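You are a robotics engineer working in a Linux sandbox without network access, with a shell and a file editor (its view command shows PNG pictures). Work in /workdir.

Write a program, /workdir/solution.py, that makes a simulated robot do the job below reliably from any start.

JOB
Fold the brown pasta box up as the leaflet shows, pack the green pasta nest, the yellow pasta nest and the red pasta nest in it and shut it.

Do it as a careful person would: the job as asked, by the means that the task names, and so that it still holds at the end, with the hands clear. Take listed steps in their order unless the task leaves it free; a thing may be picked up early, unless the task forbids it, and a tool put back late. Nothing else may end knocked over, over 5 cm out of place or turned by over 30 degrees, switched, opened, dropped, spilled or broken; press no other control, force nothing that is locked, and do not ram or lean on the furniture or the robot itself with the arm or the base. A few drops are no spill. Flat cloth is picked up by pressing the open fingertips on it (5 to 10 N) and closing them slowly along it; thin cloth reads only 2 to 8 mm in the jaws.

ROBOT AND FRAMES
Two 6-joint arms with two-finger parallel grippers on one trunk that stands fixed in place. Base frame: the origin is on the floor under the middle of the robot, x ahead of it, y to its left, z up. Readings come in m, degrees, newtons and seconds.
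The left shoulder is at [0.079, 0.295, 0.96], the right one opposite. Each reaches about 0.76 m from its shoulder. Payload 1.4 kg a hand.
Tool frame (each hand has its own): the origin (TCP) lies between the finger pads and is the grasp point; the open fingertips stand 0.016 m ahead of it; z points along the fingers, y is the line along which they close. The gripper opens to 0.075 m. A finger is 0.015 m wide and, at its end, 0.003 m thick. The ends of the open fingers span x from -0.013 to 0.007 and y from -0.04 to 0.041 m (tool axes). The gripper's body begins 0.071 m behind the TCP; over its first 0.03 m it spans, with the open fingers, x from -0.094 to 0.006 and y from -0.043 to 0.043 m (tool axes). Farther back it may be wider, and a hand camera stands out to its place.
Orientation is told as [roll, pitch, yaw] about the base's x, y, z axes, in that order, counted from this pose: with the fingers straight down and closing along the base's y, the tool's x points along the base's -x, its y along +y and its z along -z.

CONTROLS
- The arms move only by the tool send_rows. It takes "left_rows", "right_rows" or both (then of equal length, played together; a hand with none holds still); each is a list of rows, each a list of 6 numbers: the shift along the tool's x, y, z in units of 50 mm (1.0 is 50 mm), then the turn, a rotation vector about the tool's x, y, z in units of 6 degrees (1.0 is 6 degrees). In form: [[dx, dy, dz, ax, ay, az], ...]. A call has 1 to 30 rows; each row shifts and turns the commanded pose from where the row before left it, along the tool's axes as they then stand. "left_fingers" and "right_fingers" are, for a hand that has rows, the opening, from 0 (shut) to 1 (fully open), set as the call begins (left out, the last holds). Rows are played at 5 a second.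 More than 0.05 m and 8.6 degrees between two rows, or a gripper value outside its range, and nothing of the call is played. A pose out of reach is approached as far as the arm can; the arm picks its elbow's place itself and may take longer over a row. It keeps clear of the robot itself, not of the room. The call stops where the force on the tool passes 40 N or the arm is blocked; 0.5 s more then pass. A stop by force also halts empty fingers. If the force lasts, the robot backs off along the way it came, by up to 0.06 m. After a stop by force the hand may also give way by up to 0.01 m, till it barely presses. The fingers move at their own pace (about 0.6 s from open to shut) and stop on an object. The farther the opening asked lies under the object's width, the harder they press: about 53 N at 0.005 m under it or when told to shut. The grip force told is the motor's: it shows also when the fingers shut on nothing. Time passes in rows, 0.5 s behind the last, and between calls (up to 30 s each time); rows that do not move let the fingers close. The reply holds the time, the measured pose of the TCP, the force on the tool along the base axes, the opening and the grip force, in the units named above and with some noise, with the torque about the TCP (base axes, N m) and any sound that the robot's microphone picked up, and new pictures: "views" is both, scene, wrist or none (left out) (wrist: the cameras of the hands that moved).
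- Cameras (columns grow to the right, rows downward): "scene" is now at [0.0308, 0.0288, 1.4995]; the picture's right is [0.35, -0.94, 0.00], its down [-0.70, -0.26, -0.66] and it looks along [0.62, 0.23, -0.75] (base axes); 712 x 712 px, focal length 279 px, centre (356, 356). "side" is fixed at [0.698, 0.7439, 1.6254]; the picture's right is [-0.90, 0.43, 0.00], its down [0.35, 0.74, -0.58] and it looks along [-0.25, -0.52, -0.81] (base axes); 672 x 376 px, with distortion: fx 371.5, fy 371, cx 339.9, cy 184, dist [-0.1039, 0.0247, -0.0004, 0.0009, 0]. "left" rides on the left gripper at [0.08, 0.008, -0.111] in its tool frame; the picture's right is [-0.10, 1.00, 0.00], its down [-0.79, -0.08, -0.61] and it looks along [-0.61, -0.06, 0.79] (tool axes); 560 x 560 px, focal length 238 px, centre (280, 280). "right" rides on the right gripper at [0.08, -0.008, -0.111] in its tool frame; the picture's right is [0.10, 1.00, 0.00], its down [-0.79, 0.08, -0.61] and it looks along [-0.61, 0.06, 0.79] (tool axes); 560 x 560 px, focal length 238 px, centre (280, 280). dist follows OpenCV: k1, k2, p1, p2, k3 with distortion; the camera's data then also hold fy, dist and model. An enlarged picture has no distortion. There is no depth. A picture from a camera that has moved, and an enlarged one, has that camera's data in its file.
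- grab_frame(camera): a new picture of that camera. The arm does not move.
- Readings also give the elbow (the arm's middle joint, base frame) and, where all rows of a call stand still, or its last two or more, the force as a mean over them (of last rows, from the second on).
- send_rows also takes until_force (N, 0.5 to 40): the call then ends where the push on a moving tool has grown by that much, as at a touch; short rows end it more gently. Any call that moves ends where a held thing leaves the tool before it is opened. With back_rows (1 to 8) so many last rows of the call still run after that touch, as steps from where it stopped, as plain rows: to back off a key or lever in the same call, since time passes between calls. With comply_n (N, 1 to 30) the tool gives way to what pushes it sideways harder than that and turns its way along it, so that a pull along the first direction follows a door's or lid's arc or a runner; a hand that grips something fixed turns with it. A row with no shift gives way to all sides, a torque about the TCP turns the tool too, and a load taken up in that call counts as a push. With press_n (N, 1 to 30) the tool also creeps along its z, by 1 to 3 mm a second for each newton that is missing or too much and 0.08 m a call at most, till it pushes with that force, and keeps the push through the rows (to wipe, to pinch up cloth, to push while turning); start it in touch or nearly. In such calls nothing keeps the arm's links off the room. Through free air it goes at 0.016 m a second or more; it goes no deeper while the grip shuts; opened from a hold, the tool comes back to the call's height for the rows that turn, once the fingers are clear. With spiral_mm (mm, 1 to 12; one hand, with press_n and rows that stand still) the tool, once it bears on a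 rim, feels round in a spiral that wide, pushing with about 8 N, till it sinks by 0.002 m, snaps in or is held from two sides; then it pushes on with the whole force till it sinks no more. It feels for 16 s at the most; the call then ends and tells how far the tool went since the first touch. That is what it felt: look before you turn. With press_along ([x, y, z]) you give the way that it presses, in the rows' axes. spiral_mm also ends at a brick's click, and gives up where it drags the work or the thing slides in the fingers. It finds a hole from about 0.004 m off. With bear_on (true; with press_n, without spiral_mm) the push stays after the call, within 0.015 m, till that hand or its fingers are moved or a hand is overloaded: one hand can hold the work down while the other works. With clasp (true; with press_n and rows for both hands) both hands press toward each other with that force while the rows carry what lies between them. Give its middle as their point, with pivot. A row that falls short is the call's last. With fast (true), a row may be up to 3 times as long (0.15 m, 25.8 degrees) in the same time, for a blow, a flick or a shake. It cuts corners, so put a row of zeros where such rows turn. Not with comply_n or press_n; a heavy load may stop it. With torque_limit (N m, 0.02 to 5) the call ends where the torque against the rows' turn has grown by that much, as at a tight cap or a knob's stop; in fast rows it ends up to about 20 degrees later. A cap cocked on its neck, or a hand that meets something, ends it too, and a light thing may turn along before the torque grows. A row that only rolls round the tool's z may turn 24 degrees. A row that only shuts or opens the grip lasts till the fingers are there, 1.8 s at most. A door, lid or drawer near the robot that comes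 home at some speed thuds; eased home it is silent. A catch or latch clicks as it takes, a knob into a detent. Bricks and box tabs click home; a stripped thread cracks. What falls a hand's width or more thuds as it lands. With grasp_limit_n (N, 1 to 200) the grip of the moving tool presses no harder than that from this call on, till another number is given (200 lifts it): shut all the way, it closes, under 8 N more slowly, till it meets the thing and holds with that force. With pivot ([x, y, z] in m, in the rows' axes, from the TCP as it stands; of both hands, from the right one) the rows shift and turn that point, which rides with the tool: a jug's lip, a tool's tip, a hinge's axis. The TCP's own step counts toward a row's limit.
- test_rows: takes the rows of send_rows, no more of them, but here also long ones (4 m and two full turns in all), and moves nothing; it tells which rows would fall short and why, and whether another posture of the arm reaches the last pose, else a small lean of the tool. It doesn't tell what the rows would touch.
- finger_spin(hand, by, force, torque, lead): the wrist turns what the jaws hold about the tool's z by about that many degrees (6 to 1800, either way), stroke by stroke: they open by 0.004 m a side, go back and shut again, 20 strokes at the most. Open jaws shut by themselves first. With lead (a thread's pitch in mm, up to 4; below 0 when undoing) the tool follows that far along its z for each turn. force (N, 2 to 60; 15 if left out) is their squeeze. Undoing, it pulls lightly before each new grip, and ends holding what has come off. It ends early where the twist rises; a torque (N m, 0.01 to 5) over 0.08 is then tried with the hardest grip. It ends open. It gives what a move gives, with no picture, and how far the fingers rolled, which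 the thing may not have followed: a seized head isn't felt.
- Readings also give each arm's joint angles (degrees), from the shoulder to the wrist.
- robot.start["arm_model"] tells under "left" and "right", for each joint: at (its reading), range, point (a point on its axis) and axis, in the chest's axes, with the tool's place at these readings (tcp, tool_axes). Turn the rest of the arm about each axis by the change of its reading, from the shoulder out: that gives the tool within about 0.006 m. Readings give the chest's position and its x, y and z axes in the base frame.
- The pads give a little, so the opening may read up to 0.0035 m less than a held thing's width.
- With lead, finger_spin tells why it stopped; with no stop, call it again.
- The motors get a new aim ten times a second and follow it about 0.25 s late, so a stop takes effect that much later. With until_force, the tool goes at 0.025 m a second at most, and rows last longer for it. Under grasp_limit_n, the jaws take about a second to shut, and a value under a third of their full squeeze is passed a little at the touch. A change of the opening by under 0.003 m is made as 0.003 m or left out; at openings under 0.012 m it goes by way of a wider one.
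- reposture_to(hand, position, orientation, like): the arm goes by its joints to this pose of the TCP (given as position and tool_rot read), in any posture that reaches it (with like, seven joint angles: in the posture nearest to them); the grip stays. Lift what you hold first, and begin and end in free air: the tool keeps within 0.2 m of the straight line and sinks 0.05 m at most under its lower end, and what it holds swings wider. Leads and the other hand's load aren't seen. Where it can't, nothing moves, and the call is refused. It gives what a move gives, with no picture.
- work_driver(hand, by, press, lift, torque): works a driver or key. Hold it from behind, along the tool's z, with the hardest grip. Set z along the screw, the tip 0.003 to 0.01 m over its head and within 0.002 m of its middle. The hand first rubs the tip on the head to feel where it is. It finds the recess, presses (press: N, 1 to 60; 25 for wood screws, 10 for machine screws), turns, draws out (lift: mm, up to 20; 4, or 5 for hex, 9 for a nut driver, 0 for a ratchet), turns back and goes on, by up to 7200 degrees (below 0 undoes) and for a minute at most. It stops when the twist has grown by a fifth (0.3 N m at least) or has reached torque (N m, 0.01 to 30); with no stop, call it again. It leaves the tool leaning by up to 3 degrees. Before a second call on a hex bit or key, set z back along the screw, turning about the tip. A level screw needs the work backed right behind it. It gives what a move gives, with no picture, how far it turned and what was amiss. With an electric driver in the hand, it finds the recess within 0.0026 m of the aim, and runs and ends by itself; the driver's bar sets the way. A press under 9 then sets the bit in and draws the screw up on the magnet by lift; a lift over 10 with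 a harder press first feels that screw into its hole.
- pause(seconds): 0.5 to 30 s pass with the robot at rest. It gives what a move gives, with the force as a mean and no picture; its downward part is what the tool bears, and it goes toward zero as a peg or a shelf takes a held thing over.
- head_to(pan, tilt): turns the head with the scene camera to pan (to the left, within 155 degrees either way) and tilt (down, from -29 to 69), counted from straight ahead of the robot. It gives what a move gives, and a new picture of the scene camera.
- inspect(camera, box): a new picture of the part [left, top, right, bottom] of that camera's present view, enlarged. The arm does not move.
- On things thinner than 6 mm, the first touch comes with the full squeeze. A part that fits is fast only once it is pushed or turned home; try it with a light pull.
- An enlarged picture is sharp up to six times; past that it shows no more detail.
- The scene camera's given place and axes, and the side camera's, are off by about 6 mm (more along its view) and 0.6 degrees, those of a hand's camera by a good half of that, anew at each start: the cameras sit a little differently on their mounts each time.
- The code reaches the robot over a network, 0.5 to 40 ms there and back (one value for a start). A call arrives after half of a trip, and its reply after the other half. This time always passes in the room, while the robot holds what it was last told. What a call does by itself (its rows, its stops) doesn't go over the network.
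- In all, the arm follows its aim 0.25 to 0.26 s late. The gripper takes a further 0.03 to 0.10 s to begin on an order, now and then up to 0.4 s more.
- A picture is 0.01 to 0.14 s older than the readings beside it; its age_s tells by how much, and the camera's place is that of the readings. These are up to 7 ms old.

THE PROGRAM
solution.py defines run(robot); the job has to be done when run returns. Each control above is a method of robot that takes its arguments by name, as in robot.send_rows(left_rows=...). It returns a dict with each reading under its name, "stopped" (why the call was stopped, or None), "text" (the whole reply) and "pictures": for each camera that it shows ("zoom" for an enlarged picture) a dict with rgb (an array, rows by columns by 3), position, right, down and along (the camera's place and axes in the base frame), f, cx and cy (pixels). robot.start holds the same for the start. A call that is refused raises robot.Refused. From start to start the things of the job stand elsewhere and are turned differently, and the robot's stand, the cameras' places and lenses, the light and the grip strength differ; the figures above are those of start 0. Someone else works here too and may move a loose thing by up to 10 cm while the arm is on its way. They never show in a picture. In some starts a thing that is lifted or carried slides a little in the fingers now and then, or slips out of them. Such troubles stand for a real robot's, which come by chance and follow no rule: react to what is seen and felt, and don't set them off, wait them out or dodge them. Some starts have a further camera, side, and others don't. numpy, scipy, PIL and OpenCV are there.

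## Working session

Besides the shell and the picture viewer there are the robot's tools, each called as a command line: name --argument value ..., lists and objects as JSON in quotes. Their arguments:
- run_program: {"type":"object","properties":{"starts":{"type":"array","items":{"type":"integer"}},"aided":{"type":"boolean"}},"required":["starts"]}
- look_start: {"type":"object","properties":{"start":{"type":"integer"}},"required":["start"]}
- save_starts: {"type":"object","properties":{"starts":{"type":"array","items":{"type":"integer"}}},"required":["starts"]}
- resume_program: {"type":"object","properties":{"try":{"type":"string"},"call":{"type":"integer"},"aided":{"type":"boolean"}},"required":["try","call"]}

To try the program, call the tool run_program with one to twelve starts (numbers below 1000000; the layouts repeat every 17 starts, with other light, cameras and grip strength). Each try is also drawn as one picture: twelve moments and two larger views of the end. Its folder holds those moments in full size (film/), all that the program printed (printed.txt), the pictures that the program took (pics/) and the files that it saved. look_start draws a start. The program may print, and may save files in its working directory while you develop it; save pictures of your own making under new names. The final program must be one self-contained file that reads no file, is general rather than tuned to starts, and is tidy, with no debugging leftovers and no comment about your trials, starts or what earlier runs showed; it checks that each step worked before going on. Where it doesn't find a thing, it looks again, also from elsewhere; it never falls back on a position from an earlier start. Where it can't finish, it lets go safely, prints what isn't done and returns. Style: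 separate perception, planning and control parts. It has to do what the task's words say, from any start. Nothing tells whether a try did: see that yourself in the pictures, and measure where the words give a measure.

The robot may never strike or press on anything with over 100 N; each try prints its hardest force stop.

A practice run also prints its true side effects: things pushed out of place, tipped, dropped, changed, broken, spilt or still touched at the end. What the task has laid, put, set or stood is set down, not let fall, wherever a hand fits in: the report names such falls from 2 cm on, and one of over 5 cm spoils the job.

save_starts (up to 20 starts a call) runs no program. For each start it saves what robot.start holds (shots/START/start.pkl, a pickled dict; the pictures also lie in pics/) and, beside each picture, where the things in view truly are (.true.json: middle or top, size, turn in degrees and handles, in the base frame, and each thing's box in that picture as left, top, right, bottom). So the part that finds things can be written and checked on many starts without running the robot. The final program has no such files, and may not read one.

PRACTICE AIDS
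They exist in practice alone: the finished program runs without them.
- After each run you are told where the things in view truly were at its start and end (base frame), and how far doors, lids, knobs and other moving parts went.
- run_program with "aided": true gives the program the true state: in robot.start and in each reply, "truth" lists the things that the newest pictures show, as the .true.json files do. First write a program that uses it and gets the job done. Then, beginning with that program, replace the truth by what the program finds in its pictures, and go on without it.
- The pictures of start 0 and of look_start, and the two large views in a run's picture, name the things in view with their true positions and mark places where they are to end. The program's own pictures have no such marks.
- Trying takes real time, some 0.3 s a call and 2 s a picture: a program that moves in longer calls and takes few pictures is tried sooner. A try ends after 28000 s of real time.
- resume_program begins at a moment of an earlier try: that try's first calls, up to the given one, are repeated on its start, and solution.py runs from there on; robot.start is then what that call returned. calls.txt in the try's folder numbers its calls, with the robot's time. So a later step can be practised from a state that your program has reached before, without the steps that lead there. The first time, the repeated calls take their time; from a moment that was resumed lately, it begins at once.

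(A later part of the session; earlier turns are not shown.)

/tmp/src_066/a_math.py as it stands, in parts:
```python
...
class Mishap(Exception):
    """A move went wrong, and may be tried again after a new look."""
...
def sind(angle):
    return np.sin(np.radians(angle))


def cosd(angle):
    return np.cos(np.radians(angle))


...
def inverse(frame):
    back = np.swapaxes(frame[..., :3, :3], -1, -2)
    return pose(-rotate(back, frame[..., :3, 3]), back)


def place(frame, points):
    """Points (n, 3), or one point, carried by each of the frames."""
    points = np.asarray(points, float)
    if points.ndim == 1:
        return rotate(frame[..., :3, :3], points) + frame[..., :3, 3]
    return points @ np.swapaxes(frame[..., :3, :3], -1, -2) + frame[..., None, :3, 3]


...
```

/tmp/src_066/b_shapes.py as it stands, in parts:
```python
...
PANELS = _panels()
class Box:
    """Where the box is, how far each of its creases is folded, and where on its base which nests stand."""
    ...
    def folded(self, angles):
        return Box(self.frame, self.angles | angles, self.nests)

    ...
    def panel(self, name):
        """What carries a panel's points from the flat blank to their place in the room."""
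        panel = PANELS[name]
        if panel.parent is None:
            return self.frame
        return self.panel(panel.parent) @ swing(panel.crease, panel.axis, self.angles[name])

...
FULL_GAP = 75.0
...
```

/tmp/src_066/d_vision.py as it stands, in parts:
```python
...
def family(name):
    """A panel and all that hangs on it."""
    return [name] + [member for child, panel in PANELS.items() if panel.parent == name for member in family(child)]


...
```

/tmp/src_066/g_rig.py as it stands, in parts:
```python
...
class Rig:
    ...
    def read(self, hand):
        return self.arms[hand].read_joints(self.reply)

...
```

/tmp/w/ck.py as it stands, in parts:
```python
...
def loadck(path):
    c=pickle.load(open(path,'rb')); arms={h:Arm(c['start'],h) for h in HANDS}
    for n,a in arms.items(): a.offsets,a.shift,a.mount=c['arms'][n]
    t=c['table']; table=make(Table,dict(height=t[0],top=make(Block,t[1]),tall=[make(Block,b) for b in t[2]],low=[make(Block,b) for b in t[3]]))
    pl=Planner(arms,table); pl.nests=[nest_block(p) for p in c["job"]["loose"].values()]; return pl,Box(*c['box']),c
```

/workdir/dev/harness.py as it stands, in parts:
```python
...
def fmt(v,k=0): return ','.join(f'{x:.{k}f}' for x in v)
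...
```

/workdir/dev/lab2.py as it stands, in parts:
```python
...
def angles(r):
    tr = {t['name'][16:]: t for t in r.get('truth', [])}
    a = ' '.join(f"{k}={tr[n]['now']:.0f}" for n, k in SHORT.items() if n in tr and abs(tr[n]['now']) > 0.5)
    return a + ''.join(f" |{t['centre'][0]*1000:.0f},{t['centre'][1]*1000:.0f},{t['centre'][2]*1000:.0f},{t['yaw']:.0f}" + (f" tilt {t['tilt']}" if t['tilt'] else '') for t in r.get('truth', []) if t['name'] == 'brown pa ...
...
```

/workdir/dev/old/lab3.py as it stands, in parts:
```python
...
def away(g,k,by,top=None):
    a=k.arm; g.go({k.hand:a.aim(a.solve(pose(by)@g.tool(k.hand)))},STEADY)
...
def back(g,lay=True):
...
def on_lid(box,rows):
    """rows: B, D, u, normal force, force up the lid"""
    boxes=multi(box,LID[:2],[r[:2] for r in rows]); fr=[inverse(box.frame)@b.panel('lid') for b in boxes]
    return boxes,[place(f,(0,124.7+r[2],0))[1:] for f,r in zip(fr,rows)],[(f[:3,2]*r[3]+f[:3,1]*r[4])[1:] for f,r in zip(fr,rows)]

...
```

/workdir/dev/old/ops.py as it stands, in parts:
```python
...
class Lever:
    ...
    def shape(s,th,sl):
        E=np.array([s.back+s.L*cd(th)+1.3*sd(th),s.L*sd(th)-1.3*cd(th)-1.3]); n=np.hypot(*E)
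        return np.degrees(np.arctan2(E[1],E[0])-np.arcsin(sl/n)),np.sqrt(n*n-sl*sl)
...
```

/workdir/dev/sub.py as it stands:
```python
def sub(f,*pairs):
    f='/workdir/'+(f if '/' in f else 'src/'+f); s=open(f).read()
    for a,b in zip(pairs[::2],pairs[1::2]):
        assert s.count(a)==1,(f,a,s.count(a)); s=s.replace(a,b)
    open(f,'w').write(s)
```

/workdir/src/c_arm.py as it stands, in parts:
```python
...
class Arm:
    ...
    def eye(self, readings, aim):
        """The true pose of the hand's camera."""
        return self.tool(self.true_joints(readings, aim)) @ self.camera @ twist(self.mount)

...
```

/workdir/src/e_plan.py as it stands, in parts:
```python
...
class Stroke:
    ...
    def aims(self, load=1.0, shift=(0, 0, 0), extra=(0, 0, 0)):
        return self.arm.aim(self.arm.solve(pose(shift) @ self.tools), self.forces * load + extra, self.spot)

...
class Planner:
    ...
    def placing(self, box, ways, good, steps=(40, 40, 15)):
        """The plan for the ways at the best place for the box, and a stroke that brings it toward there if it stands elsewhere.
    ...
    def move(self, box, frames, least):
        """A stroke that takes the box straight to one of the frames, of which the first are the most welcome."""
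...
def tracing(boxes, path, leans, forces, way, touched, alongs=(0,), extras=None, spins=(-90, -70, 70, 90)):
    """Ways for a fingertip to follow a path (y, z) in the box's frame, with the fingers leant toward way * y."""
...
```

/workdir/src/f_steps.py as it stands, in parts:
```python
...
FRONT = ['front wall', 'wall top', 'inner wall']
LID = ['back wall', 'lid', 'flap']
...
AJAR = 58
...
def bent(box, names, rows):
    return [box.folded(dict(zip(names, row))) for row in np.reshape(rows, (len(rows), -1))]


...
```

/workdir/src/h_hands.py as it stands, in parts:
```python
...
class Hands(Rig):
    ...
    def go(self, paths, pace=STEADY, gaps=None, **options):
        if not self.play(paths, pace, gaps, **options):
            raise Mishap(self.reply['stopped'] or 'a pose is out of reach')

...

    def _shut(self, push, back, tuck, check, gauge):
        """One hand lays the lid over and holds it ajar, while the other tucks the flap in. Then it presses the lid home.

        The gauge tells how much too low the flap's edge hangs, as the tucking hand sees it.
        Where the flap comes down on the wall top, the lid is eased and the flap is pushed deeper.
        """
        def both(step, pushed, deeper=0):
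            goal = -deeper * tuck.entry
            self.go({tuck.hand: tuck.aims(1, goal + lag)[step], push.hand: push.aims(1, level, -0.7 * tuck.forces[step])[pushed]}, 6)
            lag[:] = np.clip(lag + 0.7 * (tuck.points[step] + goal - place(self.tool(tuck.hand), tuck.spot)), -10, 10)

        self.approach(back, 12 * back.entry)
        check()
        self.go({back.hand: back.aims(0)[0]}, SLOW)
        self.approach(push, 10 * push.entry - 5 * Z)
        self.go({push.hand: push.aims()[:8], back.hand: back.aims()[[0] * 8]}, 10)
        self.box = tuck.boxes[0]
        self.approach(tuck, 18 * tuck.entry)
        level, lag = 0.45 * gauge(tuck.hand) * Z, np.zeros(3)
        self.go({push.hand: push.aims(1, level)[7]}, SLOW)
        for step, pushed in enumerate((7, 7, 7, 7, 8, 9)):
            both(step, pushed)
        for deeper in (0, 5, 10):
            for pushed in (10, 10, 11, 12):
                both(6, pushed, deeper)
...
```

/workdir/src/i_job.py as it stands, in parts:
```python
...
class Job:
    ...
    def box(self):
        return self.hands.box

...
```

```bash
cd /workdir; cut -c1-135 runs/069_start32/log.txt | grep -v "check\|resync" | tail -n +9
```

```text
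     . 592 r -3,-97,80 F-3,0,2 R12 | l -4,22,83 F1,4,1 R3 g74 || 
     . 593 r 1,-91,81 F-2,1,-1 R3 | l -4,22,83 F1,3,1 R2 g74 || 
     . 594 r 2,-90,71 F-2,2,-0 R9 | l -3,21,81 F1,1,-2 R3 g74 || rb=90 D=60 P=57
     . 595 r 2,-91,58 F-3,3,2 R7 | l -4,19,77 F1,2,-1 R8 g74 || D=64 P=63
     . 596 r 0,-87,53 F-5,4,5 R10 | l -3,18,74 F1,2,-3 R8 g74 || D=67 P=69
     . 597 r -1,-87,55 F-5,4,5 R12 | l -4,18,74 F1,2,-3 R10 g74 || P=68
     . 598 r -0,-75,59 F-4,1,2 R6 | l -2,23,57 F1,4,-2 R5 g75 || B=88 D=86 P=47
     . 599 r 0,-79,59 F-2,1,1 R11 | l -1,20,54 F1,3,-10 R16 g75 || lb=93 rb=94 B=91 P=27
     . 600 r -5,-111,63 F-2,1,0 R9 || P=26
     . 601 l -1,20,54 F-1,-4,-18 R19 g75 || lb=95 D=87 P=22
     . 602 l -2,19,50 F1,-1,-21 R27 g75 || lb=96 P=12
     . 603 l -3,53,106 F1,4,5 R5 g74 || lb=89 rb=88 B=68 D=58 P=28 @498,81,46
  LOOK #607 t=1335 q=0.36 l2/0.11 r7/0.33 @497,80,46 err -0.8,0.2,-0.2 [P=-4] cpu 3: L=90 R=89 lf=89 rf=89 lb=89 rb=88 F=90 T=81 I=97 B
  PLAN shut:l0.0 z(-0,-90,-44)x(-10,-0,0) hold:r0.7 z(59,33,-74)x(-6,8,-1) hold:r0.6 z(59,7,-81)x(-8,1,-6)
     shut
     . 610 r -10,-81,27 F1,2,-2 R6 || B=52 D=52
     . 612 l -2,55,103 F-2,-16,-19 R26 g74 | r -7,-79,22 F-3,12,1 R10 || lb=100 rb=100 B=66 D=60 rw=92 @524,56,49
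    lid plan -85,133 seen -85,133 true -69,179 q=-0.09
     . 615 l -2,56,97 F1,-0,-7 R7 g75 || lb=107 rb=109 B=68 D=59 rw=91 @526,51,47
     . 616 r -8,-47,112 F-3,1,2 R12 | l -1,61,92 F1,1,-5 R6 g75 || lb=105 B=69 D=58 @527,50,47
     . 617 r -8,-51,93 F0,5,-1 R7 | l 0,62,91 F0,-5,-7 R12 g74 || lb=100 rb=105 B=68 D=59 P=56
     . 618 r -8,-44,79 F-2,7,2 R9 | l -1,63,91 F0,-8,-9 R15 g74 || lb=97 rb=101 B=66 P=87
     . 619 r -2,-24,78 F-2,7,3 R10 | l -0,65,91 F0,-9,-8 R15 g74 || lb=95 rb=98 B=65 D=60 P=122 @527,48,46
     . 620 r -2,-18,75 F-0,7,-1 R11 | l -0,65,91 F-0,-13,-12 R19 g74 || lb=96 rb=99 P=146
     . 621 r 5,-18,68 F-0,7,-4 R13 | l -0,64,91 F-1,-16,-15 R25 g74 || lb=98 rb=100 P=148 rw=90 @528,47,46
     . 622 r 9,-20,62 F-2,8,-4 R15 | l -2,63,91 F-1,-21,-20 R34 g74 || lb=100 rb=102 B=66 @529,47,45
     . 623 r 11,-21,62 F-3,9,-6 R20 | l -2,63,91 F-1,-20,-20 R34 g74 || lb=101 rb=104
   STOP 624 stopped in row 4 (left hand): the force on the tool passed its limit at 44 N (the readings
     . 624 r 15,-19,61 F0,0,0 R3 | l -2,64,90 F0,0,0 R13 g74 || lb=98 rb=102 P=145 rw=89 @530,44,45
  MISHAP stopped in row 4 (left hand): the force on the tool passed its limit at 44 N (the readings are from after the stop); the comma
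  withdraw
     . 625 l -3,82,127 F2,12,12 R5 g74 || rb=90 B=53 D=53 P=85 @530,44,44
     . 626 r -4,-4,104 F-2,-3,2 R9 || lb=95
  LOOK #640 t=1374 q=0.23 l2/0.20 r8/-0.06 l7/0.13 r8/-0.07 l17/-0.08 r6/-0.08 @516,55,45 err -1.5,17.4,0.5 [rb=18 B=27 D=-26 P=15] cpu
  REPAIR rb=90 B=53 D=53 True
  PLAN shut:l0.0 z(0,-90,-44)x(-10,-0,0) hold:r0.9 z(59,52,-62)x(-6,-3,-8) hold:r0.6 z(59,7,-81)x(-8,1,-6)
     shut
     . 643 r -1,-78,32 F0,-1,1 R13 || B=52 D=52
     . 645 l 2,52,104 F-2,-16,-18 R22 g74 | r 0,-78,29 F-1,10,3 R9 || lb=106 rb=107 B=68 D=60 rw=87 @554,21,47
    lid plan -70,93 seen -70,93 true -68,137 q=-0.10
     . 648 l 1,47,102 F0,-3,-10 R10 g75 || lb=117 rb=117 B=72 D=58 P=83 rw=86 @555,19,46
     . 649 r 4,-41,84 F-0,1,1 R10 | l 2,48,101 F0,-3,-9 R8 g75 || P=101
     . 650 r 5,-39,87 F-0,2,1 R4 | l 2,48,100 F0,-4,-9 R11 g75 || P=104
     . 651 r 6,-39,88 F-0,4,0 R8 | l 2,48,100 F0,-4,-9 R11 g75 || lb=116 rb=116
     . 652 r 7,-35,88 F1,6,-2 R15 | l 2,48,100 F0,-7,-9 R12 g74 || lb=114 rb=114 P=132
     . 653 r 11,-36,87 F5,8,-8 R18 | l 2,49,100 F-1,-11,-14 R18 g74 || lb=113 rb=113 P=142
     . 654 r 18,-38,76 F2,10,-8 R19 | l 2,48,100 F-1,-19,-19 R25 g74 || P=144
     . 655 r 19,-40,71 F2,10,-8 R20 | l 2,48,100 F-2,-21,-23 R32 g74 || lb=114 rb=114
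     . 656 r 19,-40,71 F2,10,-8 R20 | l 2,47,100 F-2,-21,-23 R31 g74 || 
   STOP 657 stopped in row 4 (left hand): the force on the tool passed its limit at 42 N (the readings
     . 657 r 21,-39,69 F0,0,0 R3 | l -1,47,98 F0,0,0 R12 g74 || lb=105 rb=113 B=73 D=57 P=137 rw=85 @556,17,45
  MISHAP stopped in row 4 (left hand): the force on the tool passed its limit at 42 N (the readings are from after the stop); the comma
  withdraw
     . 658 l -2,68,133 F2,9,9 R5 g74 || rb=90 B=56 D=55 P=85 rw=86
     . 659 r 1,-18,111 F-1,-3,1 R8 || lb=95 D=54 P=82 @557,16,44
  LOOK #665 t=1424 q=0.24 l8/0.11 r8/-0.07 @550,23,44 err -0.6,9.8,-0.1 [D=-11 P=3 lw=-4] cpu 2: L=91 R=87 lf=89 rf=89 lb=107 rb=91 F=9
  REPAIR  True
  PLAN lug:r0.5 z(45,0,-89)x(-9,0,-5) 517,96 44
     lug
  MISHAP the box is not where it was
  withdraw
     . 668 r -31,-72,35 F0,-0,-2 R7 g56 || D=52
     . 669 r -46,-73,85 F-1,0,1 R7 g56 || 
  LOOK #673 t=1437 q=0.21 l5/0.22 r8/-0.01 @557,14,44 err -1.1,-1.1,0.2 [D=17 P=-5 lw=4] cpu 2: L=90 R=88 lf=89 rf=89 lb=107 rb=89 F=90
  REPAIR D=52 False
  PLAN lug:r0.5 z(45,0,-89)x(-9,0,-5) 517,94 44
     lug
     . 676 r -9,-75,5 F1,-0,-2 R6 g44 || B=52
     . 677 r -10,-74,5 F-0,-0,-1 R8 g9 || I=99 @558,16,44
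     . 678 r -10,-73,5 F1,0,-2 R9 g10 || B=51 @520,93,45
     . 679 r -15,-71,-2 F-2,0,2 R1 g44 || I=98
     . 680 r -37,-70,30 F-1,0,2 R11 g44 || 
  LOOK #684 t=1458 q=0.39 l2/0.25 r5/0.29 @520,92,45 err -0.3,-1.4,-0.2 [lb=9] cpu 2: L=89 R=90 lf=89 rf=89 lb=95 rb=90 F=90 T=80 I=97 
  PLAN shut:l0.0 z(-0,-90,-44)x(-10,-0,0) hold:r1.0 z(59,11,-80)x(-6,8,-3) hold:r0.7 z(59,0,-81)x(-8,-2,-6)
     shut
     . 687 r -2,-80,31 F-0,-1,1 R10 || 
     . 689 l 1,53,104 F-2,-17,-20 R27 g74 | r 1,-80,35 F1,10,0 R11 || lb=105 rb=104 B=66 D=60 rw=85 @546,69,46
    lid plan -73,96 seen -73,96 true -67,141 q=-0.10
     . 692 l 1,51,102 F1,-1,-10 R10 g75 || lb=108 rb=112 B=68 D=59 P=83 rw=84 @544,59,41
     . 693 r 8,-40,81 F-1,1,2 R11 | l 1,51,102 F1,-1,-10 R10 g75 || lb=109 P=102
     . 694 r 11,-35,86 F0,2,0 R11 | l 1,51,102 F2,-2,-9 R11 g75 || P=108
     . 695 r 11,-32,85 F-2,3,1 R13 | l 2,51,102 F2,-4,-10 R12 g75 || P=120
     . 696 r 12,-32,86 F2,6,-3 R13 | l 2,52,102 F1,-6,-10 R12 g74 || lb=108 P=122 rw=85
     . 697 r 15,-34,87 F5,8,-11 R23 | l 1,53,102 F1,-10,-14 R16 g74 || lb=107 rb=111 B=67 D=60
     . 698 r 23,-38,82 F5,10,-14 R27 | l 2,53,101 F1,-18,-19 R28 g74 || lb=108 rb=112 P=124
     . 699 r 27,-41,78 F4,11,-12 R27 | l 2,52,101 F1,-23,-25 R35 g74 || lb=110 rb=113 B=68 P=125
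     . 700 r 27,-41,77 F4,11,-12 R26 | l 2,52,101 F1,-23,-24 R33 g74 || rb=114
   STOP 701 stopped in row 4 (left hand): the force on the tool passed its limit at 44 N (the readings
     . 701 r 27,-39,75 F0,0,0 R4 | l -2,53,100 F0,0,0 R15 g74 || lb=106 rb=112 B=67 @546,57,41
  MISHAP stopped in row 4 (left hand): the force on the tool passed its limit at 44 N (the readings are from after the stop); the comma
  withdraw
     . 702 l -2,74,135 F1,10,10 R4 g74 || lb=95 rb=90 B=54 D=54 P=86 @546,56,41
     . 703 r 13,-6,114 F-1,-3,3 R10 || rb=89 B=53 D=50 P=77 @547,45,39
  LOOK #717 t=1494 q=0.23 l2/0.09 r5/0.01 l2/-0.05 r5/-0.01 l1/-0.07 r4/-0.09 @538,56,39 err 0.4,13.7,-0.3 [lb=7 B=21 D=-23 P=24 lw=-8]
  REPAIR B=52 D=50 P=77 True
TROUBLE the lid does not stay shut
  withdraw
```

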